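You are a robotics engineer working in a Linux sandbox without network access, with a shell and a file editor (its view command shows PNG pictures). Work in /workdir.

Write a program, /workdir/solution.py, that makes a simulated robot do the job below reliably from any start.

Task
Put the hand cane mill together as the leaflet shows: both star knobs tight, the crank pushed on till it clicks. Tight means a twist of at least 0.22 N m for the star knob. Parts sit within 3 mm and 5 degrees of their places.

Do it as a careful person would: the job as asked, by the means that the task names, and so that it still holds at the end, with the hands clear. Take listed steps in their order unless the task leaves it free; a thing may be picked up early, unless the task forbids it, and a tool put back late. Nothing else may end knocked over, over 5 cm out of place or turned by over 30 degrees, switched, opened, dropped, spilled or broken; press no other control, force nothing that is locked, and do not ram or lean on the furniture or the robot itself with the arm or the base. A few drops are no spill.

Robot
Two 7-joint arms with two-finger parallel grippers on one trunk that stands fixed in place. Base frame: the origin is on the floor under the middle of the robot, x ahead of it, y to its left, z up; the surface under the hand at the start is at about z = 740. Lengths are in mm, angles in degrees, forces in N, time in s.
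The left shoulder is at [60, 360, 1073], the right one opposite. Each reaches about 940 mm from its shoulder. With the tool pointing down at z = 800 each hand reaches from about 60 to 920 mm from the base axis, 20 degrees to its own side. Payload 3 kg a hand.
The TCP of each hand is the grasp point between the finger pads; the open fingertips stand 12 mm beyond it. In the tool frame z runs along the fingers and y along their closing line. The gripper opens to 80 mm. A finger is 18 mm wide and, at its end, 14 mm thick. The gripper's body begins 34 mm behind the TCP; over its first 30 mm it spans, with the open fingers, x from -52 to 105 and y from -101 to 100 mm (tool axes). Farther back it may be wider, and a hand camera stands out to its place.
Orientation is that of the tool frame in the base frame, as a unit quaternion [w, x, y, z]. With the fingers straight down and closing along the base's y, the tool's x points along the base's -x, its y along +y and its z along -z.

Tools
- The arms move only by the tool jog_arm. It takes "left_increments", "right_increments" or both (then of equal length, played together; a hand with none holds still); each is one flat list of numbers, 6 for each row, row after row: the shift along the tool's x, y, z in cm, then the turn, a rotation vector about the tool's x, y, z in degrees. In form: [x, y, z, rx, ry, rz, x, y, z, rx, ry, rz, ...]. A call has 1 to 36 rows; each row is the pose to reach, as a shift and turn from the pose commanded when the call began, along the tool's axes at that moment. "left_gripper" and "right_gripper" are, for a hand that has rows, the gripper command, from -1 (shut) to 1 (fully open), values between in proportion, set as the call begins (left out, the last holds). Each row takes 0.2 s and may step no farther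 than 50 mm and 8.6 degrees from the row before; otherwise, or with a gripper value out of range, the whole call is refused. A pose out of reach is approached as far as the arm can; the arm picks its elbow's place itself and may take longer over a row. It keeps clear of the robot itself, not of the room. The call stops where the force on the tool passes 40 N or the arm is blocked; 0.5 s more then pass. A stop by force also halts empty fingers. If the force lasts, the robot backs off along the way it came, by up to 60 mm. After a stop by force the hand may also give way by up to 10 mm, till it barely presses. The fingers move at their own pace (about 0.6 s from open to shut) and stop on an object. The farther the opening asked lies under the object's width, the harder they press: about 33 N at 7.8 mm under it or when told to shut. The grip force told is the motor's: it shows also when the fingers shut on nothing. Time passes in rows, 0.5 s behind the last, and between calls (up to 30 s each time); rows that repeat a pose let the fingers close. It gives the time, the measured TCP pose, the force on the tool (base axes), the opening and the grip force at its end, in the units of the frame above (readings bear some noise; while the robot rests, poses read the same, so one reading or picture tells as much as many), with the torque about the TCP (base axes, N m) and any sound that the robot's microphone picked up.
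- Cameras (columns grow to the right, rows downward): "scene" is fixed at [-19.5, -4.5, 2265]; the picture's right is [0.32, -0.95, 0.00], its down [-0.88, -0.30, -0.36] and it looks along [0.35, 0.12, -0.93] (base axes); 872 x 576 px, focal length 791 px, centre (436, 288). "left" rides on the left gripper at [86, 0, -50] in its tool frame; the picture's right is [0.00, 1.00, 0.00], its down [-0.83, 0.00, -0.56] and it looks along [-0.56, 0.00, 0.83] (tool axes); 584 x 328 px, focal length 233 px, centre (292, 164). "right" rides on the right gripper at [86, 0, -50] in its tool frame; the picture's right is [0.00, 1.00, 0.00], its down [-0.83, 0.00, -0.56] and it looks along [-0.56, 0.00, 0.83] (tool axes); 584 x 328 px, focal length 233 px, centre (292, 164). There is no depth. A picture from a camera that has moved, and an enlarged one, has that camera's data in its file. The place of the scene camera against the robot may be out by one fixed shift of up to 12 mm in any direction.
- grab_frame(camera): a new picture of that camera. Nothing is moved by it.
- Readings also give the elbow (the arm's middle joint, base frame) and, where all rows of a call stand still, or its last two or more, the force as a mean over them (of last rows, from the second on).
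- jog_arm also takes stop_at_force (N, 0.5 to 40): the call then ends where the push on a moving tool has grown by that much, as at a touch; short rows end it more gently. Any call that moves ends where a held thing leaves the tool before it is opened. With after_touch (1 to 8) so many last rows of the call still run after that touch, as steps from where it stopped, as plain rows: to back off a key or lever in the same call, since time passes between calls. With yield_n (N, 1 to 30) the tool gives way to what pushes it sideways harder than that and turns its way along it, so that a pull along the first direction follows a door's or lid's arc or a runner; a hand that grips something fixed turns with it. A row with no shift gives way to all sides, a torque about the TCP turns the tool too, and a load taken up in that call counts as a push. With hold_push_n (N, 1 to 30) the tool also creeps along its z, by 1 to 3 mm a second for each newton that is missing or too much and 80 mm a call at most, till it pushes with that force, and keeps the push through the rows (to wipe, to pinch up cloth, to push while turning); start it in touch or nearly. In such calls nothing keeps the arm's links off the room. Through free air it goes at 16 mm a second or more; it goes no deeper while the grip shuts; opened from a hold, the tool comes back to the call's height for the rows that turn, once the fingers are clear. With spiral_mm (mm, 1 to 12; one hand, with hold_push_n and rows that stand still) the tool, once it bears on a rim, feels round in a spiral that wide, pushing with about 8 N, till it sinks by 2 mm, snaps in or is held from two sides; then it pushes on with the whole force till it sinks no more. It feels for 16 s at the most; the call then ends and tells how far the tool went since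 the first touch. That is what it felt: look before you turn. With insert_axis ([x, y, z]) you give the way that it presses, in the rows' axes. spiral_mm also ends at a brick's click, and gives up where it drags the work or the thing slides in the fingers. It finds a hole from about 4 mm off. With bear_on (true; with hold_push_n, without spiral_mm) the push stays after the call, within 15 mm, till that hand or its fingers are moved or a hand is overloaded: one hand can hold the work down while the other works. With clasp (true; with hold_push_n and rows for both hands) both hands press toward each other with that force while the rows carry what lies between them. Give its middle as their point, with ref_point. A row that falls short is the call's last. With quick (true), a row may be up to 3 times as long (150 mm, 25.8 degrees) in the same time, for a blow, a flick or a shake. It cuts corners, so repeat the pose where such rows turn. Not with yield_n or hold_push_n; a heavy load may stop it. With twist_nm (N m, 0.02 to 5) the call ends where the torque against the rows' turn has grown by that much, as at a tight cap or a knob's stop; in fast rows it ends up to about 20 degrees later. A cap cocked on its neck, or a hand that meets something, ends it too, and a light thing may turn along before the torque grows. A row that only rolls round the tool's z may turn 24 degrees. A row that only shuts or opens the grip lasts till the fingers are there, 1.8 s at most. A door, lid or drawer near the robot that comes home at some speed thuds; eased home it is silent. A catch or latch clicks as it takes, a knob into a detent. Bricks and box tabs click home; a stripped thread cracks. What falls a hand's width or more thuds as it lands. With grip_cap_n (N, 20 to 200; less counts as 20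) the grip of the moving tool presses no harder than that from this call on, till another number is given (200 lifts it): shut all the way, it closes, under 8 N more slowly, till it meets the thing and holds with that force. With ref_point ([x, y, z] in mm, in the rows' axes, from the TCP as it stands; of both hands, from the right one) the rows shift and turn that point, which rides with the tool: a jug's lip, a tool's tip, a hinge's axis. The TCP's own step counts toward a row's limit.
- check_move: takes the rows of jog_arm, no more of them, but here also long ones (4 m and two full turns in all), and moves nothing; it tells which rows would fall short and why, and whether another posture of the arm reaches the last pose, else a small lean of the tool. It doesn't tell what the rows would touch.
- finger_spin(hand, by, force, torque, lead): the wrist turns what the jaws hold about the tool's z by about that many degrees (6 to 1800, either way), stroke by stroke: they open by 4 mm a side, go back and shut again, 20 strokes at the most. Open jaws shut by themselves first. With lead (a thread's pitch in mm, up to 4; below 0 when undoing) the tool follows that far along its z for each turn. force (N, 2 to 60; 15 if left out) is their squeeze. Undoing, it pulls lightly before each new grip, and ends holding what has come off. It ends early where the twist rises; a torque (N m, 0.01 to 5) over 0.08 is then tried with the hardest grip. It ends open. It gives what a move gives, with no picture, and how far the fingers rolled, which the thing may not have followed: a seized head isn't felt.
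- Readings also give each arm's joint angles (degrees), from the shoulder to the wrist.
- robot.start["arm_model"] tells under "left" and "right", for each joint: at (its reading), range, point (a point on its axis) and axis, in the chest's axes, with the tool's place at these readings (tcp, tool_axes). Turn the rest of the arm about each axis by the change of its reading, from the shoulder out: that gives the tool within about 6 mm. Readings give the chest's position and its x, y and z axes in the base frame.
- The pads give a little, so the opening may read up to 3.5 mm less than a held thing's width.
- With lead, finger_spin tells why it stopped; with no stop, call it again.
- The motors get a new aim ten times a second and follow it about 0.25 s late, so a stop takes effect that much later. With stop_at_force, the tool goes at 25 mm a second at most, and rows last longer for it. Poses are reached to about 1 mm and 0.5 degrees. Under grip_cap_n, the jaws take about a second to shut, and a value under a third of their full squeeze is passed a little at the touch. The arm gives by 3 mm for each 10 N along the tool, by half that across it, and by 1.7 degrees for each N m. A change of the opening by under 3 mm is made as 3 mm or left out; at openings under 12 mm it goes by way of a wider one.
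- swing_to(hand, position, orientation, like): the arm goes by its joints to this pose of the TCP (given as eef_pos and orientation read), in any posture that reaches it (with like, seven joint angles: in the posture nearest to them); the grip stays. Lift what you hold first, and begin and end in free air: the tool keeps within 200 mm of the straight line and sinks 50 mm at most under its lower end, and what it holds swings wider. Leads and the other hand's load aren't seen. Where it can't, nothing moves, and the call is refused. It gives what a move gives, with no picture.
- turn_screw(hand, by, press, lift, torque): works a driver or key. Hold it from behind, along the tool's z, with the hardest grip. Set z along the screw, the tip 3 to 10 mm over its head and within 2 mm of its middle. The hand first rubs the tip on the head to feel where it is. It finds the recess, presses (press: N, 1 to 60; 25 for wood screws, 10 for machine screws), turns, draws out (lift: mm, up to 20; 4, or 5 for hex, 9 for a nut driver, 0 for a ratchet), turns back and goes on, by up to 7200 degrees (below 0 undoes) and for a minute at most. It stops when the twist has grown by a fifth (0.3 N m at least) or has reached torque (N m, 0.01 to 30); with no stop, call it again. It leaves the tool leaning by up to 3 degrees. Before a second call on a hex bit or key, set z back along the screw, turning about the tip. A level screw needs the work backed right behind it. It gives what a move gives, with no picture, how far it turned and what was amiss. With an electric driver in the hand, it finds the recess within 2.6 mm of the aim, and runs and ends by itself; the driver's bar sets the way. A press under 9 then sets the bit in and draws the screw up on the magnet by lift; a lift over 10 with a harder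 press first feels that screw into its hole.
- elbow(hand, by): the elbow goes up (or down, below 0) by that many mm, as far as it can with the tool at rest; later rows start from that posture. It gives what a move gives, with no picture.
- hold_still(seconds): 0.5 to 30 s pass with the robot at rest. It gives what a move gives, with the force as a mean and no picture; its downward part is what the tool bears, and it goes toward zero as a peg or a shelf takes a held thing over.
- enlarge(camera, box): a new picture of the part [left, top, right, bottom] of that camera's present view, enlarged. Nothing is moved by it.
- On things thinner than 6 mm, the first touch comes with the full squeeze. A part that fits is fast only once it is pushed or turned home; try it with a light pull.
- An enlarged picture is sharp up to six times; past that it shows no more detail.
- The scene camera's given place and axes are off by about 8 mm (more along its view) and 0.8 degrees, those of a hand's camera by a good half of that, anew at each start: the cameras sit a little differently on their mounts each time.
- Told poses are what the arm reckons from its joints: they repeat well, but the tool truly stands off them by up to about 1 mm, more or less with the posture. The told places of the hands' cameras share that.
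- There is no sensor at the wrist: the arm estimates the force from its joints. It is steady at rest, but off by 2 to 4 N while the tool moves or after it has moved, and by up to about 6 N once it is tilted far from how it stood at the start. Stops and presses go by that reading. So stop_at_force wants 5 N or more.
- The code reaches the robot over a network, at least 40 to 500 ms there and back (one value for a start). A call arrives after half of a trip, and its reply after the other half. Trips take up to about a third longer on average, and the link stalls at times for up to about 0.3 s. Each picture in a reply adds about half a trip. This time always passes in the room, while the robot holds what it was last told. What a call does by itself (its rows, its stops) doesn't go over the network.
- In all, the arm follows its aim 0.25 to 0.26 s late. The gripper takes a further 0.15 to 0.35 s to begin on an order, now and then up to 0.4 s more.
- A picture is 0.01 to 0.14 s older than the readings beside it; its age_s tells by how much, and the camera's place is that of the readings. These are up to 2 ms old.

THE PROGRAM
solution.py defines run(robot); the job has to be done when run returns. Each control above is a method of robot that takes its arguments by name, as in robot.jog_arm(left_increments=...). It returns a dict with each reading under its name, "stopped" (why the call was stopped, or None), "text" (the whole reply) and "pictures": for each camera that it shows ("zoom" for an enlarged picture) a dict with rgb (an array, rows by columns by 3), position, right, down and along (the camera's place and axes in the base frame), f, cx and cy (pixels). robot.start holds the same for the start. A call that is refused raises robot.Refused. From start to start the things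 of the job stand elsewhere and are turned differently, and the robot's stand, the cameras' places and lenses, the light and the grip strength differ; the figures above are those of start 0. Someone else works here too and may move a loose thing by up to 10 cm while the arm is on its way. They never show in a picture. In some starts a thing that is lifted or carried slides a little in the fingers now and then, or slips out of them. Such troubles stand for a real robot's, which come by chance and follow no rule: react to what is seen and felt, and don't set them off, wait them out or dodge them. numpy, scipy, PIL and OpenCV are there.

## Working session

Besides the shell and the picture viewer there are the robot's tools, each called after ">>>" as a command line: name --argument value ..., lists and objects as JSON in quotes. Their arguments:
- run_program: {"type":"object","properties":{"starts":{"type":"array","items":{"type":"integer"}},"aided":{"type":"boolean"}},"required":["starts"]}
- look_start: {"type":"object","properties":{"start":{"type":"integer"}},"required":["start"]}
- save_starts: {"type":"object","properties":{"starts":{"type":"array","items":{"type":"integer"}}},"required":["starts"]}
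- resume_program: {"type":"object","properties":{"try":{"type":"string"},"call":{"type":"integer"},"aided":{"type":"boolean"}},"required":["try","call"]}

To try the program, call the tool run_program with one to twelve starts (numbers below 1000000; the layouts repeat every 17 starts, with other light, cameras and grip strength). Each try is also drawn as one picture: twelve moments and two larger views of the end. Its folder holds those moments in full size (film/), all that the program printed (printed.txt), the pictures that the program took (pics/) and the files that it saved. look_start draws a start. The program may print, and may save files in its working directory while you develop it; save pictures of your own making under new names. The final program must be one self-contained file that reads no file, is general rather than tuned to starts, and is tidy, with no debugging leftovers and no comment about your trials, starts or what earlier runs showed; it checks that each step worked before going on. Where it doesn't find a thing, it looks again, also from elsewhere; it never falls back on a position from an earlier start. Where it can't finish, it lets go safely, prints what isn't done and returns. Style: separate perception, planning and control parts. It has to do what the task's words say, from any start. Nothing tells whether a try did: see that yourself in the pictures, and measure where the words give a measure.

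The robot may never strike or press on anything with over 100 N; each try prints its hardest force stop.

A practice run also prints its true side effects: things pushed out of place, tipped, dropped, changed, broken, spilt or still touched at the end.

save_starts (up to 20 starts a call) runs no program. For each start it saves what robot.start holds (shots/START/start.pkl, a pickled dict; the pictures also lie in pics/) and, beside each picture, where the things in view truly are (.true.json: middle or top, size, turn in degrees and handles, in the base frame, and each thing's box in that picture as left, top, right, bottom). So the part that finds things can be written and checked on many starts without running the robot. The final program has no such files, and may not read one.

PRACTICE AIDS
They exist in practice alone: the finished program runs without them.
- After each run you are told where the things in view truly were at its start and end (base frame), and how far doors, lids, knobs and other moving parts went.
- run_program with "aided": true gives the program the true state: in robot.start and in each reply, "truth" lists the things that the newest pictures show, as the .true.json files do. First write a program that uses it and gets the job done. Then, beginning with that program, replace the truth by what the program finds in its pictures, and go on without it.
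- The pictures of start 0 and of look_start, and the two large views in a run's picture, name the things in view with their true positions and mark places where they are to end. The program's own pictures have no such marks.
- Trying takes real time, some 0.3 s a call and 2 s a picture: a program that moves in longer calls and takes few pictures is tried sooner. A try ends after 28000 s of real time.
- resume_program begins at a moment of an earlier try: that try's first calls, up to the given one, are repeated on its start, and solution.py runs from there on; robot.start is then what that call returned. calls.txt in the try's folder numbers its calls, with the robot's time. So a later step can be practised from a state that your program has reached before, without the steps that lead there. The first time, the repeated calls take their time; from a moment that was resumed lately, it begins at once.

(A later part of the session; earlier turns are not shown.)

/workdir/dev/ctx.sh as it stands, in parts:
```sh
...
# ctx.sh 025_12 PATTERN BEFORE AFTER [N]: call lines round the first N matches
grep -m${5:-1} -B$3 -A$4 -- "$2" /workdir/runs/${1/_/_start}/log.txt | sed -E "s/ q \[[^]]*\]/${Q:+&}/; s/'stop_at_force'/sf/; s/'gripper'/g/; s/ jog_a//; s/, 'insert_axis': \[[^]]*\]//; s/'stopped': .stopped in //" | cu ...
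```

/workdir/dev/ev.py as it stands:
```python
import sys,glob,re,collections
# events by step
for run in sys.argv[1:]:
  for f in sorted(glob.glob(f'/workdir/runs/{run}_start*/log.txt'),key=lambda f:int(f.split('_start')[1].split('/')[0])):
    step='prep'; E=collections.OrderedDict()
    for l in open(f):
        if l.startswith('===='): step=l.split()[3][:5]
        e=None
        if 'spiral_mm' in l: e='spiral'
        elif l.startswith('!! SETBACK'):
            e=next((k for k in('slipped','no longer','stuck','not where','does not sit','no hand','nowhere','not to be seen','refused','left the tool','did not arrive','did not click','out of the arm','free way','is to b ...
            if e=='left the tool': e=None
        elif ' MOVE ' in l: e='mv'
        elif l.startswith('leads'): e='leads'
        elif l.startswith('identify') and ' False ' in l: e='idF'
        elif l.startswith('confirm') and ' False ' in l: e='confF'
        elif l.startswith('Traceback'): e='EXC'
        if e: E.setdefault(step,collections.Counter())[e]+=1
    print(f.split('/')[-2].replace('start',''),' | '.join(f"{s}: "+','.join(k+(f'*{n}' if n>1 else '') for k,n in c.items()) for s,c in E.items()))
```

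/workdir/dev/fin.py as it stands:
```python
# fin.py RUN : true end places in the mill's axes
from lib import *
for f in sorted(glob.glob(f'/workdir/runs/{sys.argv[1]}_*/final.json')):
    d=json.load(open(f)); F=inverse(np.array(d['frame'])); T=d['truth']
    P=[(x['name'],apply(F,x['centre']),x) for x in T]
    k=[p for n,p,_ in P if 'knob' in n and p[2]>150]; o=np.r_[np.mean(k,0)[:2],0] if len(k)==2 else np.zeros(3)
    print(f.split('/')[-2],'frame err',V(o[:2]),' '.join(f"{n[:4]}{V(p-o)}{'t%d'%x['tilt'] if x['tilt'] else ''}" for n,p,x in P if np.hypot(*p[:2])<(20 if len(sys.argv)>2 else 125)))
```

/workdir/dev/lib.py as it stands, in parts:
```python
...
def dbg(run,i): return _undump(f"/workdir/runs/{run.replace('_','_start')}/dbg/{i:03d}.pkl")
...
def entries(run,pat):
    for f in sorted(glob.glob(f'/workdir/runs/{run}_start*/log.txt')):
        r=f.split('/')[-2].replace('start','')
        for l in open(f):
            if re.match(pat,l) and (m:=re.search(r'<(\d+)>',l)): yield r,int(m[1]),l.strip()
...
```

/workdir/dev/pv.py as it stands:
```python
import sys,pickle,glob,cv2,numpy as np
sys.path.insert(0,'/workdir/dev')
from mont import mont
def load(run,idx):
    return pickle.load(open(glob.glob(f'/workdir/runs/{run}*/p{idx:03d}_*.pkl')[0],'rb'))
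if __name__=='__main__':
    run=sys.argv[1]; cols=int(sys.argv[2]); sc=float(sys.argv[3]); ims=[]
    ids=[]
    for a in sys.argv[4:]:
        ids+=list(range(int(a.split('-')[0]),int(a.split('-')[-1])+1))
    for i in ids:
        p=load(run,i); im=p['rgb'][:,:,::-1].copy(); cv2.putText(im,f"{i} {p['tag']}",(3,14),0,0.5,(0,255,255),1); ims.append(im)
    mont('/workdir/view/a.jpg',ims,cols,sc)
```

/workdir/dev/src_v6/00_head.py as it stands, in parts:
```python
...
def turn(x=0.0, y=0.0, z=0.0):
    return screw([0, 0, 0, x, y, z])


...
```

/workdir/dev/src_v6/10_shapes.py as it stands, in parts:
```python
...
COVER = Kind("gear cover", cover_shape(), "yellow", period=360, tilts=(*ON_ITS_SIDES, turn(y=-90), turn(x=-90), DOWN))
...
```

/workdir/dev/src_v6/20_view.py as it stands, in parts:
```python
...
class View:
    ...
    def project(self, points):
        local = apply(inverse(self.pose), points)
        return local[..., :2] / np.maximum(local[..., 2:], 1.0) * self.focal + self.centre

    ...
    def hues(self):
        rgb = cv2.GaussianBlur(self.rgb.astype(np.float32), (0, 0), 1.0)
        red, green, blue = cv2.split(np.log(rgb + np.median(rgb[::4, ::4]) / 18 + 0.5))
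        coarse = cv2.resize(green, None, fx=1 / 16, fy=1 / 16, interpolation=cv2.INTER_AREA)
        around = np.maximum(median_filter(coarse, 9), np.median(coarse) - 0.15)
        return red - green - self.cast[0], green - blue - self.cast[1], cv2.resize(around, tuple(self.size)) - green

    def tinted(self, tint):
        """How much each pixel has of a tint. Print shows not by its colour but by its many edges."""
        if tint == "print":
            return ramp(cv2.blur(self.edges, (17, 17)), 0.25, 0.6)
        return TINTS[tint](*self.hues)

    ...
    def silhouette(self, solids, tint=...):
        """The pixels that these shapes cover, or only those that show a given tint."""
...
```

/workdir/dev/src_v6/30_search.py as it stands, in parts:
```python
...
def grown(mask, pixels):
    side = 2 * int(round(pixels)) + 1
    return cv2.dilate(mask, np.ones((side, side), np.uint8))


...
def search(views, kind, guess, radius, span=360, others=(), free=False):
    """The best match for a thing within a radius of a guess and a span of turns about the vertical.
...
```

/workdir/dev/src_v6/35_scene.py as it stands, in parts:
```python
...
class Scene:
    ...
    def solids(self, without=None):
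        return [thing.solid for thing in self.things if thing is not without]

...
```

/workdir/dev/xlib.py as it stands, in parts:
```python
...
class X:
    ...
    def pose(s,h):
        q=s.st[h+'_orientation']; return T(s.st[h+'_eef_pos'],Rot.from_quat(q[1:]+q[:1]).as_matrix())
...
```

>>> run_program --starts '[57,58,59,60,61,62,71,72,73,5796]' --aided true

```text
start 57: the program ran to its end; ended at 1530 s after 685 calls; force stops 0; side effects: none; picture: runs/048_start57/film.png
truly, at the start (base frame, mm): juice pan middle [428.0, 331.0, 752.0], turned -37.0 degrees; pulp sieve middle [447.0, 506.0, 750.0], turned 90.0 degrees; low bearing block middle [827.0, -97.0, 749.0], turned 106.0 degrees; tall bearing block middle [427.0, -37.0, 764.0], turned -62.0 degrees; pinned bearing block middle [768.0, 117.0, 755.0], turned -87.0 degrees; rubber buffer middle [556.0, -152.0, 748.0], turned -41.0 degrees; low bearing block middle [570.0, -97.0, 749.0], turned 168.0 degrees; tall bearing block middle [630.0, -334.0, 764.0], turned -154.0 degrees; pinned bearing block middle [437.0, -228.0, 755.0], turned 79.0 degrees; rubber buffer middle [565.0, -383.0, 748.0], turned -62.0 degrees; short roller middle [661.0, 290.0, 776.0], turned -9.0 degrees; long roller middle [741.0, 263.0, 776.0], turned -9.0 degrees; bridge plate middle [758.0, 4.0, 759.0], turned -85.0 degrees; gear cover middle [717.0, 554.0, 811.0], turned 118.0 degrees; star knob middle [692.0, -75.0, 754.0], turned -152.0 degrees; star knob middle [674.0, -186.0, 754.0], turned 6.0 degrees
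truly, at the end (base frame, mm): juice pan middle [593.0, 49.0, 762.0], turned -86.0 degrees; pulp sieve middle [593.0, 49.0, 772.0], turned 95.0 degrees; tall bearing block middle [598.0, -8.0, 836.0], turned 95.0 degrees; pinned bearing block middle [588.0, 108.0, 876.0], turned -85.0 degrees; rubber buffer middle [588.0, 108.0, 887.0], turned -111.0 degrees; pinned bearing block middle [598.0, -7.0, 876.0], turned -85.0 degrees; short roller middle [592.0, 61.0, 812.0], turned 5.0 degrees; long roller middle [593.0, 48.0, 861.0], turned -175.0 degrees; bridge plate middle [593.0, 50.0, 901.0], turned -85.0 degrees; gear cover middle [585.0, 142.0, 821.0], turned -85.0 degrees; star knob middle [609.0, 110.0, 920.0], turned 164.0 degrees; star knob middle [577.0, -9.0, 920.0], turned 50.0 degrees; crank middle [604.0, -76.0, 817.0], turned 6.0 degrees
The mill is put together.
filled 17 cpu 104 wall 1316 rss 219

start 58: the program ran to its end; ended at 1354 s after 607 calls; force stops 0; side effects: none; picture: runs/048_start58/film.png
truly, at the start (base frame, mm): juice pan middle [439.0, 226.0, 752.0], turned 17.0 degrees; pulp sieve middle [685.0, 520.0, 750.0], turned -71.0 degrees; low bearing block middle [505.0, -106.0, 749.0], turned 118.0 degrees; tall bearing block middle [634.0, -236.0, 764.0], turned 61.0 degrees; pinned bearing block middle [535.0, -452.0, 755.0], turned -138.0 degrees; rubber buffer middle [803.0, -204.0, 748.0], turned 17.0 degrees; low bearing block middle [773.0, -128.0, 749.0], turned -68.0 degrees; tall bearing block middle [625.0, -120.0, 764.0], turned -142.0 degrees; pinned bearing block middle [800.0, 49.0, 755.0], turned 168.0 degrees; rubber buffer middle [498.0, -183.0, 748.0], turned -122.0 degrees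; short roller middle [639.0, 290.0, 776.0], turned 6.0 degrees; long roller middle [724.0, 285.0, 776.0], turned 6.0 degrees; bridge plate middle [739.0, -3.0, 759.0], turned -88.0 degrees; gear cover middle [697.0, 119.0, 811.0], turned -14.0 degrees; star knob middle [664.0, -53.0, 754.0], turned -121.0 degrees; star knob middle [487.0, -307.0, 754.0], turned 146.0 degrees
truly, at the end (base frame, mm): juice pan middle [577.0, 52.0, 762.0], turned 92.0 degrees; pulp sieve middle [577.0, 52.0, 772.0], turned -88.0 degrees; pinned bearing block middle [575.0, 110.0, 876.0], turned -87.0 degrees; rubber buffer middle [575.0, 109.0, 887.0], turned -15.0 degrees; short roller middle [577.0, 61.0, 812.0], turned 3.0 degrees; long roller middle [577.0, 48.0, 861.0], turned -178.0 degrees; bridge plate middle [577.0, 52.0, 901.0], turned -88.0 degrees; gear cover middle [573.0, 143.0, 821.0], turned -88.0 degrees; star knob middle [596.0, 110.0, 920.0], turned -137.0 degrees; star knob middle [558.0, -8.0, 920.0], turned 165.0 degrees; crank middle [582.0, -77.0, 817.0], turned 7.0 degrees
The mill is put together.
filled 17 cpu 87 wall 1184 rss 213

start 59: the program ran to its end; ended at 2201 s after 890 calls; force stops 0; side effects: none; picture: runs/048_start59/film.png
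truly, at the start (base frame, mm): juice pan middle [526.0, 415.0, 752.0], turned 153.0 degrees; pulp sieve middle [606.0, 627.0, 750.0], turned -25.0 degrees; low bearing block middle [618.0, -42.0, 749.0], turned -173.0 degrees; tall bearing block middle [752.0, 224.0, 764.0], turned 156.0 degrees; pinned bearing block middle [503.0, 51.0, 755.0], turned -136.0 degrees; rubber buffer middle [596.0, -122.0, 748.0], turned -9.0 degrees; low bearing block middle [648.0, 38.0, 749.0], turned 19.0 degrees; tall bearing block middle [391.0, -95.0, 764.0], turned 46.0 degrees; pinned bearing block middle [435.0, 277.0, 755.0], turned -105.0 degrees; rubber buffer middle [342.0, 7.0, 748.0], turned -42.0 degrees; short roller middle [651.0, 454.0, 776.0], turned 6.0 degrees; long roller middle [736.0, 450.0, 776.0], turned 6.0 degrees; bridge plate middle [759.0, 112.0, 759.0], turned -101.0 degrees; gear cover middle [791.0, 638.0, 811.0], turned 158.0 degrees; star knob middle [564.0, 88.0, 754.0], turned 168.0 degrees; star knob middle [703.0, -61.0, 754.0], turned 99.0 degrees
truly, at the end (base frame, mm): juice pan middle [593.0, 195.0, 762.0], turned 91.0 degrees; pulp sieve middle [593.0, 193.0, 772.0], turned -89.0 degrees; pinned bearing block middle [591.0, 252.0, 876.0], turned -89.0 degrees; rubber buffer middle [591.0, 251.0, 887.0], turned 97.0 degrees; tall bearing block middle [594.0, 135.0, 836.0], turned 91.0 degrees; pinned bearing block middle [594.0, 136.0, 876.0], turned 91.0 degrees; short roller middle [592.0, 204.0, 812.0], turned 2.0 degrees; long roller middle [592.0, 191.0, 861.0], turned -179.0 degrees; bridge plate middle [592.0, 193.0, 901.0], turned -88.0 degrees; gear cover middle [590.0, 285.0, 821.0], turned -89.0 degrees; star knob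 middle [612.0, 252.0, 920.0], turned -135.0 degrees; star knob middle [572.0, 135.0, 920.0], turned 105.0 degrees; crank middle [595.0, 66.0, 817.0], turned 5.0 degrees
The mill is put together.
filled 17 cpu 111 wall 2422 rss 211

start 60: the program ran to its end; ended at 1540 s after 687 calls; force stops 0; side effects: none; picture: runs/048_start60/film.png
truly, at the start (base frame, mm): juice pan middle [546.0, 269.0, 752.0], turned -69.0 degrees; pulp sieve middle [474.0, 387.0, 750.0], turned -85.0 degrees; low bearing block middle [485.0, 59.0, 749.0], turned 5.0 degrees; tall bearing block middle [507.0, -277.0, 764.0], turned -44.0 degrees; pinned bearing block middle [671.0, -439.0, 755.0], turned 43.0 degrees; rubber buffer middle [493.0, 2.0, 748.0], turned 26.0 degrees; low bearing block middle [490.0, -92.0, 749.0], turned 122.0 degrees; tall bearing block middle [740.0, -181.0, 764.0], turned -143.0 degrees; pinned bearing block middle [891.0, -158.0, 755.0], turned -176.0 degrees; rubber buffer middle [628.0, -374.0, 748.0], turned 65.0 degrees; short roller middle [701.0, 362.0, 776.0], turned -12.0 degrees; long roller middle [780.0, 331.0, 776.0], turned -12.0 degrees; bridge plate middle [770.0, 140.0, 759.0], turned -102.0 degrees; gear cover middle [456.0, 508.0, 811.0], turned -103.0 degrees; star knob middle [729.0, 1.0, 754.0], turned 120.0 degrees; star knob middle [666.0, -112.0, 754.0], turned 4.0 degrees
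truly, at the end (base frame, mm): juice pan middle [608.0, 74.0, 762.0], turned -88.0 degrees; pulp sieve middle [608.0, 73.0, 772.0], turned 92.0 degrees; rubber buffer middle [606.0, 132.0, 887.0], turned 39.0 degrees; tall bearing block middle [606.0, 133.0, 836.0], turned -88.0 degrees; pinned bearing block middle [606.0, 133.0, 876.0], turned 92.0 degrees; short roller middle [608.0, 86.0, 812.0], turned 2.0 degrees; long roller middle [608.0, 72.0, 861.0], turned -178.0 degrees; bridge plate middle [608.0, 74.0, 901.0], turned -88.0 degrees; gear cover middle [605.0, 166.0, 821.0], turned -88.0 degrees; star knob middle [627.0, 133.0, 920.0], turned 166.0 degrees; star knob middle [589.0, 15.0, 920.0], turned -15.0 degrees; crank middle [612.0, -53.0, 817.0], turned 121.0 degrees
The mill is put together.
filled 17 cpu 115 wall 1306 rss 215

start 61: the program ran to its end; ended at 1208 s after 536 calls; force stops 0; side effects: none; picture: runs/048_start61/film.png
truly, at the start (base frame, mm): juice pan middle [366.0, 216.0, 752.0], turned 161.0 degrees; pulp sieve middle [414.0, 492.0, 750.0], turned -74.0 degrees; low bearing block middle [635.0, 89.0, 749.0], turned -89.0 degrees; tall bearing block middle [685.0, 304.0, 764.0], turned 10.0 degrees; pinned bearing block middle [641.0, -314.0, 755.0], turned -174.0 degrees; rubber buffer middle [406.0, -70.0, 748.0], turned -53.0 degrees; low bearing block middle [622.0, -127.0, 749.0], turned -179.0 degrees; tall bearing block middle [527.0, -215.0, 764.0], turned 175.0 degrees; pinned bearing block middle [646.0, 25.0, 755.0], turned 89.0 degrees; rubber buffer middle [725.0, 1.0, 748.0], turned -100.0 degrees; short roller middle [605.0, 440.0, 776.0], turned 31.0 degrees; long roller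 middle [684.0, 472.0, 776.0], turned 31.0 degrees; bridge plate middle [741.0, 135.0, 759.0], turned -87.0 degrees; gear cover middle [724.0, 636.0, 811.0], turned 97.0 degrees; star knob middle [808.0, -169.0, 754.0], turned -124.0 degrees; star knob middle [450.0, -328.0, 754.0], turned 137.0 degrees
truly, at the end (base frame, mm): juice pan middle [543.0, 198.0, 762.0], turned 95.0 degrees; pulp sieve middle [543.0, 198.0, 772.0], turned -84.0 degrees; pinned bearing block middle [537.0, 258.0, 876.0], turned -84.0 degrees; rubber buffer middle [536.0, 258.0, 887.0], turned 13.0 degrees; short roller middle [542.0, 209.0, 812.0], turned 6.0 degrees; long roller middle [543.0, 197.0, 861.0], turned -174.0 degrees; bridge plate middle [543.0, 199.0, 901.0], turned -84.0 degrees; gear cover middle [533.0, 291.0, 821.0], turned -84.0 degrees; star knob middle [528.0, 140.0, 920.0], turned -3.0 degrees; star knob middle [558.0, 259.0, 920.0], turned -136.0 degrees; crank middle [557.0, 73.0, 817.0], turned 24.0 degrees
The mill is put together.
filled 17 cpu 67 wall 1072 rss 214

start 62: the program ran to its end; ended at 1482 s after 587 calls; force stops 0; side effects: none; picture: runs/048_start62/film.png
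truly, at the start (base frame, mm): juice pan middle [398.0, 272.0, 752.0], turned -67.0 degrees; pulp sieve middle [524.0, 490.0, 750.0], turned 11.0 degrees; low bearing block middle [656.0, -175.0, 749.0], turned 47.0 degrees; tall bearing block middle [543.0, -222.0, 764.0], turned 18.0 degrees; pinned bearing block middle [360.0, -144.0, 755.0], turned 116.0 degrees; rubber buffer middle [805.0, -303.0, 748.0], turned -51.0 degrees; low bearing block middle [443.0, -180.0, 749.0], turned 35.0 degrees; tall bearing block middle [551.0, -134.0, 764.0], turned 140.0 degrees; pinned bearing block middle [639.0, -277.0, 755.0], turned -28.0 degrees; rubber buffer middle [395.0, -295.0, 748.0], turned -148.0 degrees; short roller middle [652.0, 422.0, 776.0], turned -6.0 degrees; long roller middle [734.0, 400.0, 776.0], turned -6.0 degrees; bridge plate middle [709.0, 27.0, 759.0], turned -56.0 degrees; gear cover middle [635.0, 685.0, 811.0], turned 179.0 degrees; star knob middle [604.0, 9.0, 754.0], turned -177.0 degrees; star knob middle [528.0, -322.0, 754.0], turned 68.0 degrees
truly, at the end (base frame, mm): juice pan middle [564.0, 145.0, 762.0], turned -92.0 degrees; pulp sieve middle [564.0, 145.0, 772.0], turned -92.0 degrees; rubber buffer middle [567.0, 204.0, 887.0], turned 127.0 degrees; pinned bearing block middle [567.0, 204.0, 876.0], turned 88.0 degrees; short roller middle [565.0, 156.0, 812.0], turned -3.0 degrees; long roller middle [565.0, 142.0, 861.0], turned 178.0 degrees; bridge plate middle [565.0, 145.0, 901.0], turned -92.0 degrees; gear cover middle [568.0, 238.0, 821.0], turned -92.0 degrees; star knob middle [588.0, 202.0, 920.0], turned 149.0 degrees; star knob middle [541.0, 88.0, 920.0], turned 102.0 degrees; crank middle [560.0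, 18.0, 817.0], turned 5.0 degrees
The mill is put together.
filled 17 cpu 93 wall 1260 rss 215

start 71: the program ran to its end; ended at 1564 s after 610 calls; force stops 0; side effects: none; picture: runs/048_start71/film.png
truly, at the start (base frame, mm): juice pan middle [408.0, 289.0, 752.0], turned 3.0 degrees; pulp sieve middle [606.0, 702.0, 750.0], turned -82.0 degrees; low bearing block middle [453.0, -258.0, 749.0], turned 125.0 degrees; tall bearing block middle [732.0, -252.0, 764.0], turned 23.0 degrees; pinned bearing block middle [561.0, 38.0, 755.0], turned -115.0 degrees; rubber buffer middle [581.0, -163.0, 748.0], turned 174.0 degrees; low bearing block middle [351.0, 24.0, 749.0], turned -108.0 degrees; tall bearing block middle [520.0, -68.0, 764.0], turned -108.0 degrees; pinned bearing block middle [458.0, 160.0, 755.0], turned 131.0 degrees; rubber buffer middle [802.0, 2.0, 748.0], turned -73.0 degrees; short roller middle [611.0, 478.0, 776.0], turned -28.0 degrees; long roller middle [679.0, 428.0, 776.0], turned -28.0 degrees; bridge plate middle [703.0, 83.0, 759.0], turned -75.0 degrees; gear cover middle [833.0, 609.0, 811.0], turned 28.0 degrees; star knob middle [622.0, 98.0, 754.0], turned -5.0 degrees; star knob middle [424.0, -144.0, 754.0], turned 83.0 degrees
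truly, at the end (base frame, mm): juice pan middle [585.0, 233.0, 762.0], turned -90.0 degrees; pulp sieve middle [586.0, 233.0, 772.0], turned -91.0 degrees; pinned bearing block middle [586.0, 292.0, 876.0], turned 90.0 degrees; rubber buffer middle [585.0, 293.0, 887.0], turned -102.0 degrees; short roller middle [586.0, 244.0, 812.0], turned 0.0 degrees; long roller middle [586.0, 232.0, 861.0], turned 180.0 degrees; bridge plate middle [586.0, 233.0, 901.0], turned -90.0 degrees; gear cover middle [587.0, 326.0, 821.0], turned -91.0 degrees; star knob middle [565.0, 176.0, 920.0], turned -21.0 degrees; star knob middle [608.0, 292.0, 920.0], turned 166.0 degrees; crank middle [586.0, 107.0, 817.0], turned 1.0 degrees
The mill is put together.
filled 17 cpu 80 wall 1317 rss 209

start 72: the program ran to its end; ended at 1463 s after 592 calls; force stops 0; side effects: none; picture: runs/048_start72/film.png
truly, at the start (base frame, mm): juice pan middle [398.0, 294.0, 752.0], turned -125.0 degrees; pulp sieve middle [399.0, 507.0, 750.0], turned -83.0 degrees; low bearing block middle [710.0, 1.0, 749.0], turned 170.0 degrees; tall bearing block middle [592.0, -77.0, 764.0], turned -3.0 degrees; pinned bearing block middle [300.0, 170.0, 755.0], turned 109.0 degrees; rubber buffer middle [505.0, 43.0, 748.0], turned -41.0 degrees; low bearing block middle [429.0, 181.0, 749.0], turned -27.0 degrees; tall bearing block middle [577.0, 44.0, 764.0], turned 86.0 degrees; pinned bearing block middle [597.0, -10.0, 755.0], turned 147.0 degrees; rubber buffer middle [789.0, -161.0, 748.0], turned 115.0 degrees; short roller middle [654.0, 399.0, 776.0], turned -1.0 degrees; long roller middle [737.0, 384.0, 776.0], turned -1.0 degrees; bridge plate middle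 [682.0, 184.0, 759.0], turned -76.0 degrees; gear cover middle [684.0, 585.0, 811.0], turned -40.0 degrees; star knob middle [488.0, -35.0, 754.0], turned 118.0 degrees; star knob middle [480.0, -192.0, 754.0], turned -105.0 degrees
truly, at the end (base frame, mm): juice pan middle [533.0, 162.0, 762.0], turned -91.0 degrees; pulp sieve middle [533.0, 162.0, 772.0], turned -91.0 degrees; tall bearing block middle [533.0, 105.0, 836.0], turned 89.0 degrees; pinned bearing block middle [534.0, 222.0, 876.0], turned 89.0 degrees; rubber buffer middle [534.0, 222.0, 887.0], turned 142.0 degrees; tall bearing block middle [534.0, 222.0, 836.0], turned -91.0 degrees; short roller middle [534.0, 175.0, 812.0], turned -1.0 degrees; long roller middle [533.0, 162.0, 861.0], turned 179.0 degrees; bridge plate middle [533.0, 163.0, 901.0], turned -91.0 degrees; gear cover middle [535.0, 255.0, 821.0], turned -91.0 degrees; star knob middle [511.0, 106.0, 920.0], turned 111.0 degrees; star knob middle [556.0, 221.0, 920.0], turned -84.0 degrees; crank middle [532.0, 37.0, 817.0], turned 4.0 degrees
The mill is put together.
filled 17 cpu 83 wall 1259 rss 214

start 73: the program ran to its end; ended at 1492 s after 646 calls; force stops 0; side effects: none; picture: runs/048_start73/film.png
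truly, at the start (base frame, mm): juice pan middle [407.0, 314.0, 752.0], turned 125.0 degrees; pulp sieve middle [537.0, 515.0, 750.0], turned 32.0 degrees; low bearing block middle [528.0, -3.0, 749.0], turned -8.0 degrees; tall bearing block middle [675.0, -38.0, 764.0], turned 178.0 degrees; pinned bearing block middle [710.0, 65.0, 755.0], turned 165.0 degrees; rubber buffer middle [631.0, 29.0, 748.0], turned 146.0 degrees; low bearing block middle [604.0, -65.0, 749.0], turned 88.0 degrees; tall bearing block middle [867.0, -307.0, 764.0], turned 164.0 degrees; pinned bearing block middle [452.0, 177.0, 755.0], turned 9.0 degrees; rubber buffer middle [456.0, -191.0, 748.0], turned -116.0 degrees; short roller middle [694.0, 396.0, 776.0], turned 21.0 degrees; long roller middle [777.0, 413.0, 776.0], turned 21.0 degrees; bridge plate middle [794.0, 143.0, 759.0], turned -73.0 degrees; gear cover middle [721.0, 572.0, 811.0], turned -115.0 degrees; star knob middle [844.0, -8.0, 754.0], turned 26.0 degrees; star knob middle [480.0, -253.0, 754.0], turned -118.0 degrees
truly, at the end (base frame, mm): juice pan middle [622.0, 178.0, 762.0], turned 94.0 degrees; pulp sieve middle [622.0, 178.0, 772.0], turned -86.0 degrees; pinned bearing block middle [618.0, 238.0, 876.0], turned -86.0 degrees; rubber buffer middle [618.0, 238.0, 887.0], turned -6.0 degrees; short roller middle [621.0, 191.0, 812.0], turned 4.0 degrees; long roller middle [622.0, 178.0, 861.0], turned -176.0 degrees; bridge plate middle [622.0, 179.0, 901.0], turned -86.0 degrees; gear cover middle [616.0, 271.0, 821.0], turned -86.0 degrees; star knob middle [639.0, 239.0, 920.0], turned 42.0 degrees; star knob middle [605.0, 120.0, 920.0], turned -66.0 degrees; crank middle [631.0, 53.0,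 817.0], turned 8.0 degrees
The mill is put together.
filled 17 cpu 90 wall 1257 rss 217

start 5796: the program ran to its end; ended at 1646 s after 577 calls; force stops 0; side effects: none; picture: runs/048_start5796/film.png
truly, at the start (base frame, mm): juice pan middle [466.0, 344.0, 752.0], turned 78.0 degrees; pulp sieve middle [484.0, 510.0, 750.0], turned -76.0 degrees; low bearing block middle [681.0, 25.0, 749.0], turned -70.0 degrees; tall bearing block middle [822.0, -72.0, 764.0], turned 76.0 degrees; pinned bearing block middle [435.0, 164.0, 755.0], turned 168.0 degrees; rubber buffer middle [456.0, -301.0, 748.0], turned 136.0 degrees; low bearing block middle [708.0, -80.0, 749.0], turned 96.0 degrees; tall bearing block middle [598.0, -22.0, 764.0], turned 126.0 degrees; pinned bearing block middle [721.0, -176.0, 755.0], turned -91.0 degrees; rubber buffer middle [653.0, -272.0, 748.0], turned 159.0 degrees; short roller middle [613.0, 475.0, 776.0], turned 15.0 degrees; long roller middle [697.0, 485.0, 776.0], turned 15.0 degrees; bridge plate middle [715.0, 196.0, 759.0], turned -66.0 degrees; gear cover middle [704.0, 684.0, 811.0], turned 67.0 degrees; star knob middle [595.0, -359.0, 754.0], turned 80.0 degrees; star knob middle [393.0, -5.0, 754.0], turned -143.0 degrees
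truly, at the end (base frame, mm): juice pan middle [552.0, 167.0, 762.0], turned 93.0 degrees; pulp sieve middle [552.0, 167.0, 772.0], turned -88.0 degrees; tall bearing block middle [550.0, 227.0, 836.0], turned -87.0 degrees; tall bearing block middle [555.0, 111.0, 836.0], turned -88.0 degrees; short roller middle [552.0, 178.0, 812.0], turned 3.0 degrees; long roller middle [552.0, 167.0, 861.0], turned -177.0 degrees; bridge plate middle [553.0, 168.0, 901.0], turned -87.0 degrees; gear cover middle [548.0, 261.0, 821.0], turned -87.0 degrees; star knob middle [534.0, 109.0, 920.0], turned 111.0 degrees; star knob middle [571.0, 227.0, 920.0], turned -136.0 degrees; crank middle [558.0, 42.0, 817.0], turned 4.0 degrees
The mill is put together.
filled 17 cpu 78 wall 1366 rss 217
```

```bash
cd /workdir; dev/py dev/ev.py 048 | cut -c1-230; dev/py dev/fin.py 048 x | sed 's/shor.*//' | cut -c1-100;  grep -h "^pan_error" runs/048_*/log.txt | tr '\n' ' '
```

```text
048_57 juice: does not sit,did not arrive | low: mv | rubbe: spiral | bridg: slipped,mv*3,no hand*2 | crank: mv
048_58 pulp: mv,refused | low: no longer,mv | short: mv*2 | pinne: mv | star: mv
048_59 juice: slipped,confF | pulp: spiral*2 | low: not where | pinne: mv | star: mv | gear: spiral*20,stuck*10,mv*2,slipped
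048_60 pulp: slipped | short: does not sit,refused | tall: slipped*3,mv*2 | pinne: mv*2,slipped | star: mv
048_61 pulp: spiral | star: refused
048_62 gear: mv*7
048_71 pulp: spiral*2 | low: slipped | pinne: mv | rubbe: mv | star: mv | gear: mv
048_72 juice: spiral | short: spiral | tall: mv | pinne: mv | rubbe: mv | star: not where
048_73 pulp: did not arrive | short: spiral | tall: mv | pinne: slipped,mv | bridg: slipped,leads | star: mv
048_5796 juice: spiral | pulp: mv*2 | tall: mv | pinne: mv | rubbe: refused,no longer | crank: slipped
048_start57 frame err [-0.4 0.5] juic[-0.1 -1.5 22.4] pulp[-0.1 -1.5 32.4] 
048_start5796 frame err [0.5 0.3] juic[-0.5 -0.9 22.9] pulp[-0.5 -0.9 32.9] 
048_start58 frame err [0.4 -0.1] juic[0.0 1.0 23.0] pulp[0.0 1.0 33.0] 
048_start59 frame err [0.0 0.2] juic[1.0 1.5 22.8] pulp[1.0 -0.5 32.8] 
048_start60 frame err [0.2 0.5] juic[0.0 0.0 22.6] pulp[0.0 -1.0 32.6] 
048_start61 frame err [0.3 -0.1] juic[-0.1 -1.5 22.6] pulp[-0.1 -1.5 32.6] 
048_start62 frame err [0.6 -0.8] juic[-0.4 -0.0 22.0] pulp[-0.5 -0.0 32.0] 
048_start71 frame err [0.3 0.5] juic[-1.5 -1.0 22.7] pulp[-0.5 -1.0 32.7] 
048_start72 frame err [-0.1 -0.1] juic[-0.5 -1.5 22.2] pulp[-0.5 -1.5 32.2] 
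048_start73 frame err [0.0 0.0] juic[-0.1 -1.5 22.3] pulp[-0.1 -1.5 32.3] 
pan_error [0.1 -0.6 0.0] pan_error [-0.2 -0.8 0.0] pan_error [0.1 0.6 0.0] pan_error [1.1 1.1 -0.0] pan_error [0.1 -0.1 -0.0] pan_error [0.4 -1.0 0.0] pan_error [-0.7 0.2 0.0] pan_error [-0.3 -0.6 0.0] pan_error [-0.5 -0.4 0.0] 
```

```bash
cd /workdir && sed -n '/STEP 10/,/STEP 11/p' runs/048_start59/log.txt | grep -v '^  File\|^    \|^Traceback' | sed "s/'stop_at_force'/sf/; s/'gripper'/g/; s/ jog_a//; s/ q \[[^]]*\]//; s/'insert_axis.*]}//" | cut -c1-150 | head -48
```

```text
==== STEP 10 gear cover call 522 t 1221.6
  524 1227s l n16 {g: 1.0} [788.3 631.4 922.6] F [-2 3 1] M [-0.24 -0.30 0.03] w 80.0 
  526 1233s l n25 {g: 1.0} [795.6 645.1 921.8] F [-0 -0 3] M [-0.01 -0.16 0.00] w 80.0 
  527 1235s l n8 {g: 1.0} [798.1 648.1 921.4] F [-2 2 2] M [-0.33 -0.15 0.06] w 80.0 
  529 1239s l n16 {g: 1.0} [784.2 647.1 921.1] F [-1 1 3] M [-0.22 -0.15 0.05] w 80.0 
identify gear c [797 638 819] True gear c 0.70 [791 638 811] up [-0.00 0.00 1.00] truth-est [0.2 -0.2 -0.5] tilt 0 <76>
PLAN gear cover left seat from [791 638] to [590 287 749] cost 2+0 w 72 lean 0
  531 1245s l n7 {g: 1.0} [784.3 641.0 949.6] F [0 1 0] M [-0.21 -0.03 0.10] w 80.0 
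inspect gear c  0.64 [-0.3 -0.2 0.0 0.0 0.0 -0.5] truth-est [0.6 -0.1 -0.5] tilt 0 <77>
  534 1249s l n14 {sf: 8.0} [783.5 641.2 884.3] F [-1 1 4] M [-0.25 -0.15 -0.05] w 80.0 
  535 1251s l n1 {'grip_cap_n': 200, g: -1.0} [783.4 641.1 884.2] F [-1 1 4] M [-0.26 -0.13 -0.04] w 71.8 
  536 1252s l n5  [783.1 641.6 948.9] F [-0 2 0] M [-0.23 -0.15 -0.03] w 71.8 
  537 1257s l n21  [589.1 303.7 1094.6] F [-2 0 1] M [-0.08 -0.23 0.05] w 71.8 
held gear c 0.72 [-0.2 -0.0 0.0 0.2 -0.5 0.0] truth-est [0.1 0.0 -0.7] tilt 0 <78>
remeasure frame True [0.2 -0.0 -0.0 -0.0 0.0 -0.0]
  539 1258s l n2 {sf: 8.0} [589.6 302.8 1093.7] F [-2 2 2] M [-0.18 -0.20 0.09] w 71.8 
  540 1262s l n33 {sf: 8.0} [589.1 302.6 1028.9] F [-0 2 3] M [-0.20 -0.12 0.11] w 71.8 ## {'stopped': "stopped in row 16 (left hand): TOUCH"}
  541 1280s l n3 {'hold_push_n': 8.0, 'spiral_mm': 3, 
  542 1281s l n19 {sf: 8.0} [588.1 303.1 1026.2] F [-1 3 3] M [-0.23 -0.14 0.00] w 71.8 ## {'stopped': "stopped in row 2 (left hand): TOUCH"}
  543 1287s l n3 {'hold_push_n': 8.0, 'spiral_mm': 5, 
  544 1288s l n15 {sf: 8.0} [590.0 301.6 1007.9] F [-1 2 2] M [-0.34 -0.21 -0.09] w 71.8 ## {'stopped': "stopped in row 3 (left hand): TOUCH"}
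!! SETBACK the gear cover stuck 75 mm short of where it was to go
  545 1292s l n18 {sf: 25} [588.9 303.3 1094.5] F [1 2 -0] M [-0.20 0.03 0.03] w 71.8 
  546 1299s l n28  [784.1 640.3 930.1] F [0 2 1] M [-0.08 0.12 0.05] w 71.8 
held gear c 0.66 [-0.5 0.0 0.3 0.1 -2.9 -0.1] truth-est [-0.3 -0.1 -0.1] tilt 4 <79>
  548 1303s l n17 {sf: 8.0} [782.1 641.8 884.0] F [-0 2 6] M [-0.26 -0.09 0.08] w 71.8 
  549 1304s l n1 {g: 1.0} [781.7 641.7 882.3] F [0 2 3] M [-0.25 -0.14 0.03] w 80.0 
  550 1305s l n4  [783.2 641.6 949.3] F [0 1 1] M [-0.16 -0.08 0.20] w 80.0 
  551 1308s l n12  [581.9 562.4 1079.7] F [-1 1 2] M [-0.14 -0.18 0.08] w 80.0 
  552 1311s l swing n0  [99.8 689.2 1132.6] F [1 2 1] M [-0.25 -0.05 -0.05] w 80.0 
PLAN gear cover left seat from [790 638] to [590 287 749] cost 6+0 w 72 lean 0
  554 1314s l swing n0  [583.1 561.9 1079.3] F [-2 2 2] M [-0.38 -0.25 -0.01] w 80.0 
  555 1316s l n11 {g: 1.0} [783.4 641.7 951.2] F [-2 1 2] M [-0.27 -0.25 -0.05] w 80.0 
inspect gear c  0.67 [-0.3 0.7 -0.0 0.0 0.0 -0.1] truth-est [0.6 0.1 -0.5] tilt 0 <80>
  558 1321s l n15 {sf: 8.0} [783.9 640.9 883.9] F [-1 1 4] M [-0.29 -0.24 0.00] w 80.0 
  559 1322s l n1 {'grip_cap_n': 200, g: -1.0} [784.0 641.1 884.2] F [-1 1 3] M [-0.25 -0.21 -0.01] w 71.8 
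  560 1324s l n5  [783.7 640.8 949.5] F [-0 2 -1] M [-0.21 -0.02 -0.03] w 71.8 
  561 1329s l n21  [588.5 301.8 1092.6] F [-1 2 2] M [-0.21 -0.21 0.05] w 71.8 
held gear c 0.72 [-0.3 -0.0 0.3 -0.0 -0.2 -0.1] truth-est [0.4 0.8 -0.0] tilt 0 <81>
remeasure frame True [-0.0 -0.2 0.0 0.0 0.0 -0.0]
  563 1330s l n2 {sf: 8.0} [590.5 302.9 1093.3] F [-1 1 2] M [-0.22 -0.25 -0.02] w 71.8 
  564 1331s l n1 {sf: 8.0} [589.0 301.0 1094.0] F [-0 2 0] M [-0.26 -0.12 -0.04] w 71.8 
  565 1332s l n1 {sf: 8.0} [590.2 301.5 1093.3] F [-1 1 0] M [-0.25 -0.15 0.00] w 71.8 
  566 1336s l n32 {sf: 8.0} [590.2 301.9 1028.6] F [-1 2 3] M [-0.31 -0.19 0.12] w 71.8 ## {'stopped': "stopped in row 15 (left hand): TOUCH"}
  567 1353s l n3 {'hold_push_n': 8.0, 'spiral_mm': 3, 
  568 1354s l n19 {sf: 8.0} [590.3 304.0 1026.1] F [0 1 3] M [0.03 -0.22 0.07] w 71.8 ## {'stopped': "stopped in row 2 (left hand): TOUCH"}
  569 1360s l n3 {'hold_push_n': 8.0, 'spiral_mm': 5, 
  570 1362s l n15 {sf: 8.0} [589.5 301.2 1007.8] F [-1 1 3] M [-0.16 -0.18 -0.10] w 71.8 ## {'stopped': "stopped in row 2 (left hand): TOUCH"}
```

```bash
cd /workdir && sed -n '/STEP 10/,/STEP 11/p' runs/048_start62/log.txt | grep '^PLAN\|^ident\|^insp\|^!!' | cut -c1-130 | head -30
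```

```text
identify gear c [641 688 819] True gear c 0.63 [635 685 811] up [0.00 0.00 1.00] truth-est [0.0 0.4 -0.5] tilt 0 <67>
PLAN gear cover left MOVE from [635 685] to [450 600 740] cost 2+2 w 72 lean 0
inspect gear c  0.67 [0.4 0.1 -0.0 0.0 0.0 -179.7] truth-est [0.4 0.5 -0.5] tilt 0 <68>
identify gear c [642 684 819] True gear c 0.64 [635 685 811] up [0.00 0.00 1.00] truth-est [-0.0 0.4 -0.5] tilt 0 <69>
PLAN gear cover left MOVE from [635 685] to [450 600 740] cost 3+3 w 72 lean 6
inspect gear c  0.65 [0.6 0.0 -0.0 0.0 0.0 -179.4] truth-est [0.6 0.4 -0.5] tilt 0 <70>
identify gear c [642 684 819] True gear c 0.63 [635 685 811] up [0.00 0.00 1.00] truth-est [-0.2 0.2 -0.5] tilt 0 <71>
PLAN gear cover left MOVE from [635 685] to [450 600 740] cost 3+3 w 72 lean 6
inspect gear c  0.69 [0.4 0.5 -0.0 0.0 0.0 -179.6] truth-est [0.3 0.7 -0.5] tilt 0 <72>
identify gear c [642 684 819] True gear c 0.62 [635 685 811] up [0.00 -0.00 1.00] truth-est [-0.1 0.4 -0.5] tilt 0 <73>
PLAN gear cover left MOVE from [635 685] to [450 600 740] cost 4+4 w 72 lean 12
inspect gear c  0.71 [0.7 0.3 0.0 0.0 0.0 -179.7] truth-est [0.5 0.8 -0.5] tilt 0 <74>
identify gear c [642 684 819] True gear c 0.63 [635 685 811] up [0.00 0.00 1.00] truth-est [-0.2 0.3 -0.5] tilt 0 <75>
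PLAN gear cover left MOVE from [635 685] to [450 600 740] cost 4+4 w 72 lean 12
inspect gear c  0.63 [0.4 -0.1 0.0 0.0 0.0 -179.3] truth-est [0.3 0.3 -0.5] tilt 0 <76>
identify gear c [642 684 819] True gear c 0.63 [635 685 811] up [0.00 -0.00 1.00] truth-est [0.0 0.4 -0.5] tilt 0 <77>
PLAN gear cover left MOVE from [635 685] to [450 600 740] cost 4+2 w 72 lean 0
inspect gear c  0.67 [0.5 0.1 -0.0 0.0 0.0 -179.5] truth-est [0.6 0.5 -0.5] tilt 0 <78>
identify gear c [642 684 819] True gear c 0.60 [635 685 811] up [0.00 -0.00 1.00] truth-est [-0.2 0.2 -0.5] tilt 0 <79>
PLAN gear cover left MOVE from [635 685] to [450 600 740] cost 4+4 w 32 lean 0
inspect gear c  0.79 [0.3 -0.1 0.0 -0.0 -0.0 0.6] truth-est [0.2 0.1 -0.5] tilt 0 <80>
PLAN gear cover left seat from [450 600] to [568 240 750] cost 5+0 w 72 lean 0
inspect gear c  0.63 [-0.8 -0.3 0.0 -0.0 0.0 -0.1] truth-est [0.4 -0.6 -0.5] tilt 0 <82>
```

```bash
cd /workdir; sed -n '/def cover_shape/,/^def crank/p' src/10_shapes.py; dev/py - <<'E'
import cv2,numpy as np
r=lambda p:cv2.imread(p)
a=r('runs/048_start59/dbg/076.jpg'); b=r('runs/048_start59/dbg/077.jpg'); c=r('runs/048_start62/dbg/067.jpg'); d=r('runs/048_start62/dbg/068.jpg')
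rows=[np.hstack([a[:,i*584+92:i*584+492] for i in range(3)]+[b[:,92:492]]),np.hstack([c[:,i*584+92:i*584+492] for i in range(3)]+[d[:,92:492]])]
cv2.imwrite('view/a.jpg',np.vstack(rows))
E
```

```text
def cover_shape():
    walls = [box(15.7, (side * 33.8, side * 35.65), (0, 143), "yellow") for side in SIDES]
    return Shape([box((-15.7, -13.9), 35.65, (0, 143), "yellow"), box(15.7, 35.65, (141, 143), "yellow"), *walls], 2.5)


def crank_shape():
```

View /workdir/view/a.jpg

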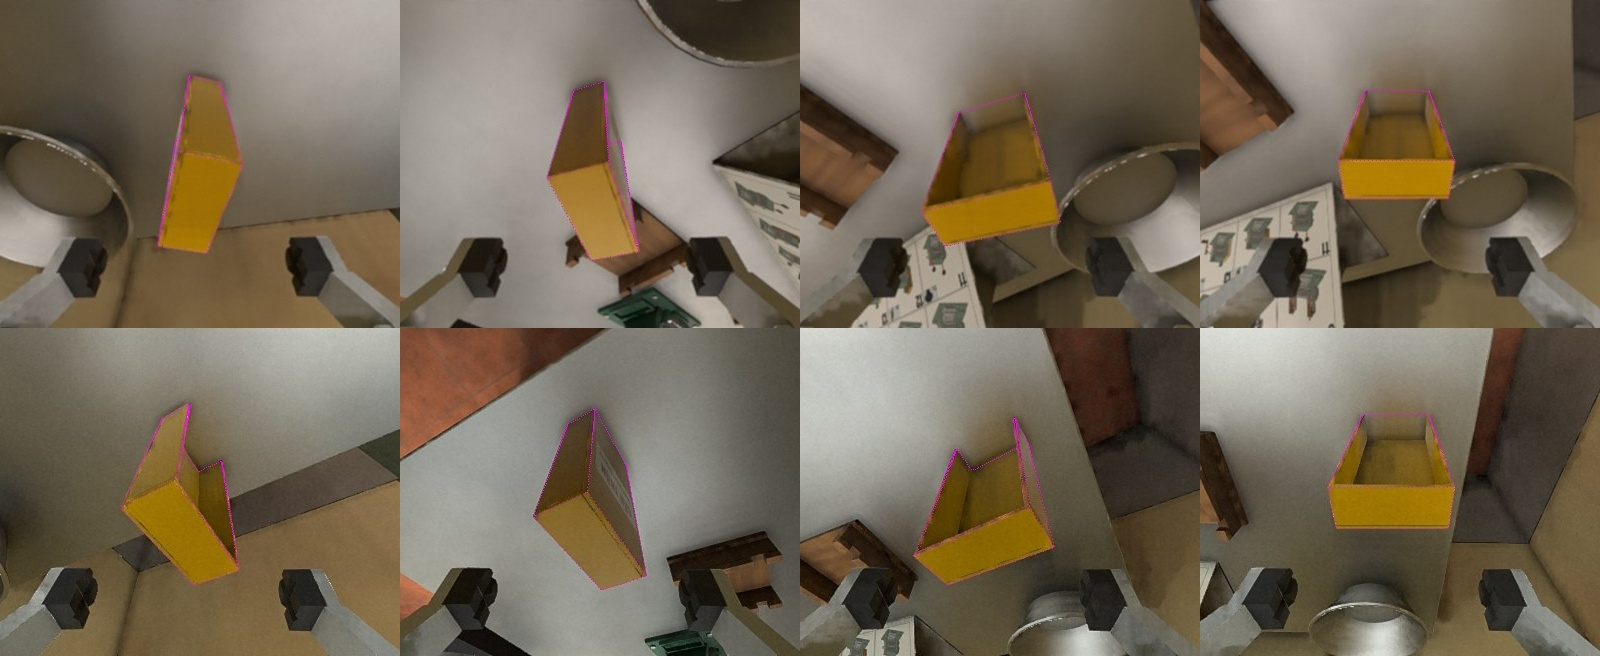

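```bash
cd /workdir && cat > /tmp/c9.py <<'E'
from lib import *
def feats(views,th,others):
    out=[]; turned=th.pose@turn(z=180); tot=0;n=0
    for v in views:
        free=v.silhouette([*v.blockers,*others])==0
        a,b=(v.silhouette([(COVER.shape,p)]) for p in (th.pose,turned))
        t=v.tinted('yellow'); y=v.hues[1]
        common=t[(a&b>0)&free].mean(); yc=np.median(y[(a&b>0)&free])
        for nm,m in (('A',(a>grown(b,2))&free),('B',(b>grown(a,2))&free)):
            if m.sum()>15: out.append('%s%d:%.2f/%.2f y%.2f'%(nm,m.sum(),t[m].mean(),common,y[m].mean()/yc))
    return ' '.join(out)
for run in sys.argv[1:]:
  seen=set()
  for r,i,l in entries(run,'(identify|inspect) gear'):
    if (r,l[:4]) in seen: continue
    seen.add((r,l[:4]))
    views,data=dbg(r,i); s=data[0]
    if l.startswith('ident'):
        if not data[-1]: continue
        th=s.things[-1]; oth=s.solids(th)
    else:
        th=search(views,COVER,data[1].pose,10,20,s.solids(data[1])); oth=s.solids(data[1])
    print(r,l[:4],feats(views,th,oth))
E
dev/py /tmp/c9.py 048 045 | cut -c1-150
```

```text
048_57 iden A1566:0.34/0.85 y0.25 B1148:0.14/0.71 y0.36 A437:0.19/0.91 y0.21
048_57 insp A1219:0.90/0.79 y0.66 A3349:0.89/0.80 y0.67
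048_5796 iden A982:0.33/0.73 y0.51 B1337:0.19/0.80 y0.47 A1231:0.64/0.77 y0.55
048_5796 insp A1208:0.83/0.78 y0.63 A3274:0.87/0.79 y0.63
048_58 iden B1306:0.10/0.31 y1.00 A532:0.01/0.61 y0.33 A1329:0.70/0.71 y0.58
048_58 insp A1269:0.59/0.75 y0.42 A3217:0.55/0.76 y0.39
048_59 iden B241:0.00/0.71 y0.15 A1390:0.37/0.96 y0.33
048_59 insp A1228:0.32/0.94 y0.24 A3282:0.67/0.95 y0.38
048_60 iden A1047:0.42/0.77 y0.57 B1510:0.38/0.96 y0.15 A1470:0.78/0.74 y0.80
048_60 insp A1413:0.69/0.65 y0.90 A3282:0.70/0.68 y0.88
048_61 iden A1308:0.77/0.77 y0.59 B1249:0.09/0.76 y0.34 A112:0.00/0.90 y0.12
048_61 insp A1142:0.70/0.79 y0.55 A3380:0.71/0.80 y0.54
048_62 iden B980:0.33/0.94 y0.19 A844:0.02/0.66 y0.29 B1262:0.25/0.93 y0.21
048_62 insp B1345:0.33/0.96 y0.23 B3262:0.63/0.97 y0.31
048_71 iden B792:0.00/0.92 y0.15 A1138:0.67/0.81 y0.64 A2439:1.00/0.77 y0.79
048_71 insp A1479:0.98/0.79 y0.74 A3402:0.99/0.80 y0.73
048_72 iden B930:0.44/0.96 y0.23 A823:0.24/0.69 y0.46 A1312:0.74/0.80 y0.57
048_72 insp A1219:0.73/0.79 y0.57 A3330:0.72/0.80 y0.56
048_73 iden A1273:0.74/0.61 y0.82 B1306:0.19/0.99 y0.17 A247:0.04/0.82 y0.21
048_73 insp A1152:0.71/0.61 y0.81 A3338:0.74/0.63 y0.82
045_46 iden B1190:0.14/0.49 y0.67 A942:0.66/0.74 y0.91 A1204:0.96/0.82 y0.53
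045_46 insp A1193:0.98/0.80 y0.66 A3316:0.99/0.81 y0.67
045_47 iden B1351:0.29/0.79 y0.42 A369:0.23/0.75 y0.39 A1341:0.95/0.80 y0.69
045_47 insp A1195:0.86/0.81 y0.66 A3341:0.85/0.82 y0.65
045_48 iden A1162:0.75/0.84 y0.56 A1138:0.80/0.83 y0.56
045_48 insp A1268:0.97/0.81 y0.65 A3341:0.97/0.82 y0.66
045_49 iden B2196:0.51/0.96 y0.24 A981:0.17/0.85 y0.19 B1441:0.37/0.99 y0.19
045_49 insp B1542:0.32/0.99 y0.19 B3329:0.53/0.99 y0.22
045_50 iden A1097:0.56/0.84 y0.47 B1270:0.37/0.86 y0.44 A1162:0.85/0.83 y0.59
045_50 insp A1235:0.98/0.82 y0.65 A3328:0.97/0.82 y0.64
045_51 iden A920:0.48/0.86 y0.37 A728:0.38/0.79 y0.46 B1352:0.29/0.69 y0.58
045_51 insp A1113:0.43/0.90 y0.20 A3141:0.44/0.92 y0.18
045_52 iden B1115:0.22/0.96 y0.14 B1288:0.14/0.90 y0.16 A1116:0.29/0.58 y0.60
045_52 insp A1314:0.67/0.61 y0.65 A3216:0.68/0.62 y0.66
045_8842 iden B1784:0.88/0.99 y0.51 A2402:0.80/0.72 y0.74 A1014:0.10/0.89 y0.16
045_8842 insp 
```

```bash
cd /workdir && cat > /tmp/c10.py <<'E'
from lib import *
ims=[]
for run in ('045','048'):
  seen=set()
  for r,i,l in entries(run,'inspect gear'):
    if r in seen: continue
    seen.add(r); views,data=dbg(r,i); v=views[-1]
    c=v.project(data[1].middle).astype(int); im=v.rgb[:,:,::-1]; im=np.clip(im*max(1,100/im.mean()),0,255).astype(np.uint8)
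    im=cv2.getRectSubPix(im,(200,230),(float(c[0]),float(c[1]+30))); cv2.putText(im,r,(3,12),0,.45,(0,255,255)); ims.append(im)
ims+= [ims[0]*0]*(18-len(ims))
cv2.imwrite('view/a.jpg',np.vstack([np.hstack(ims[k:k+6]) for k in (0,6,12)]))
E
dev/py /tmp/c10.py
```

```text
(no output)
```

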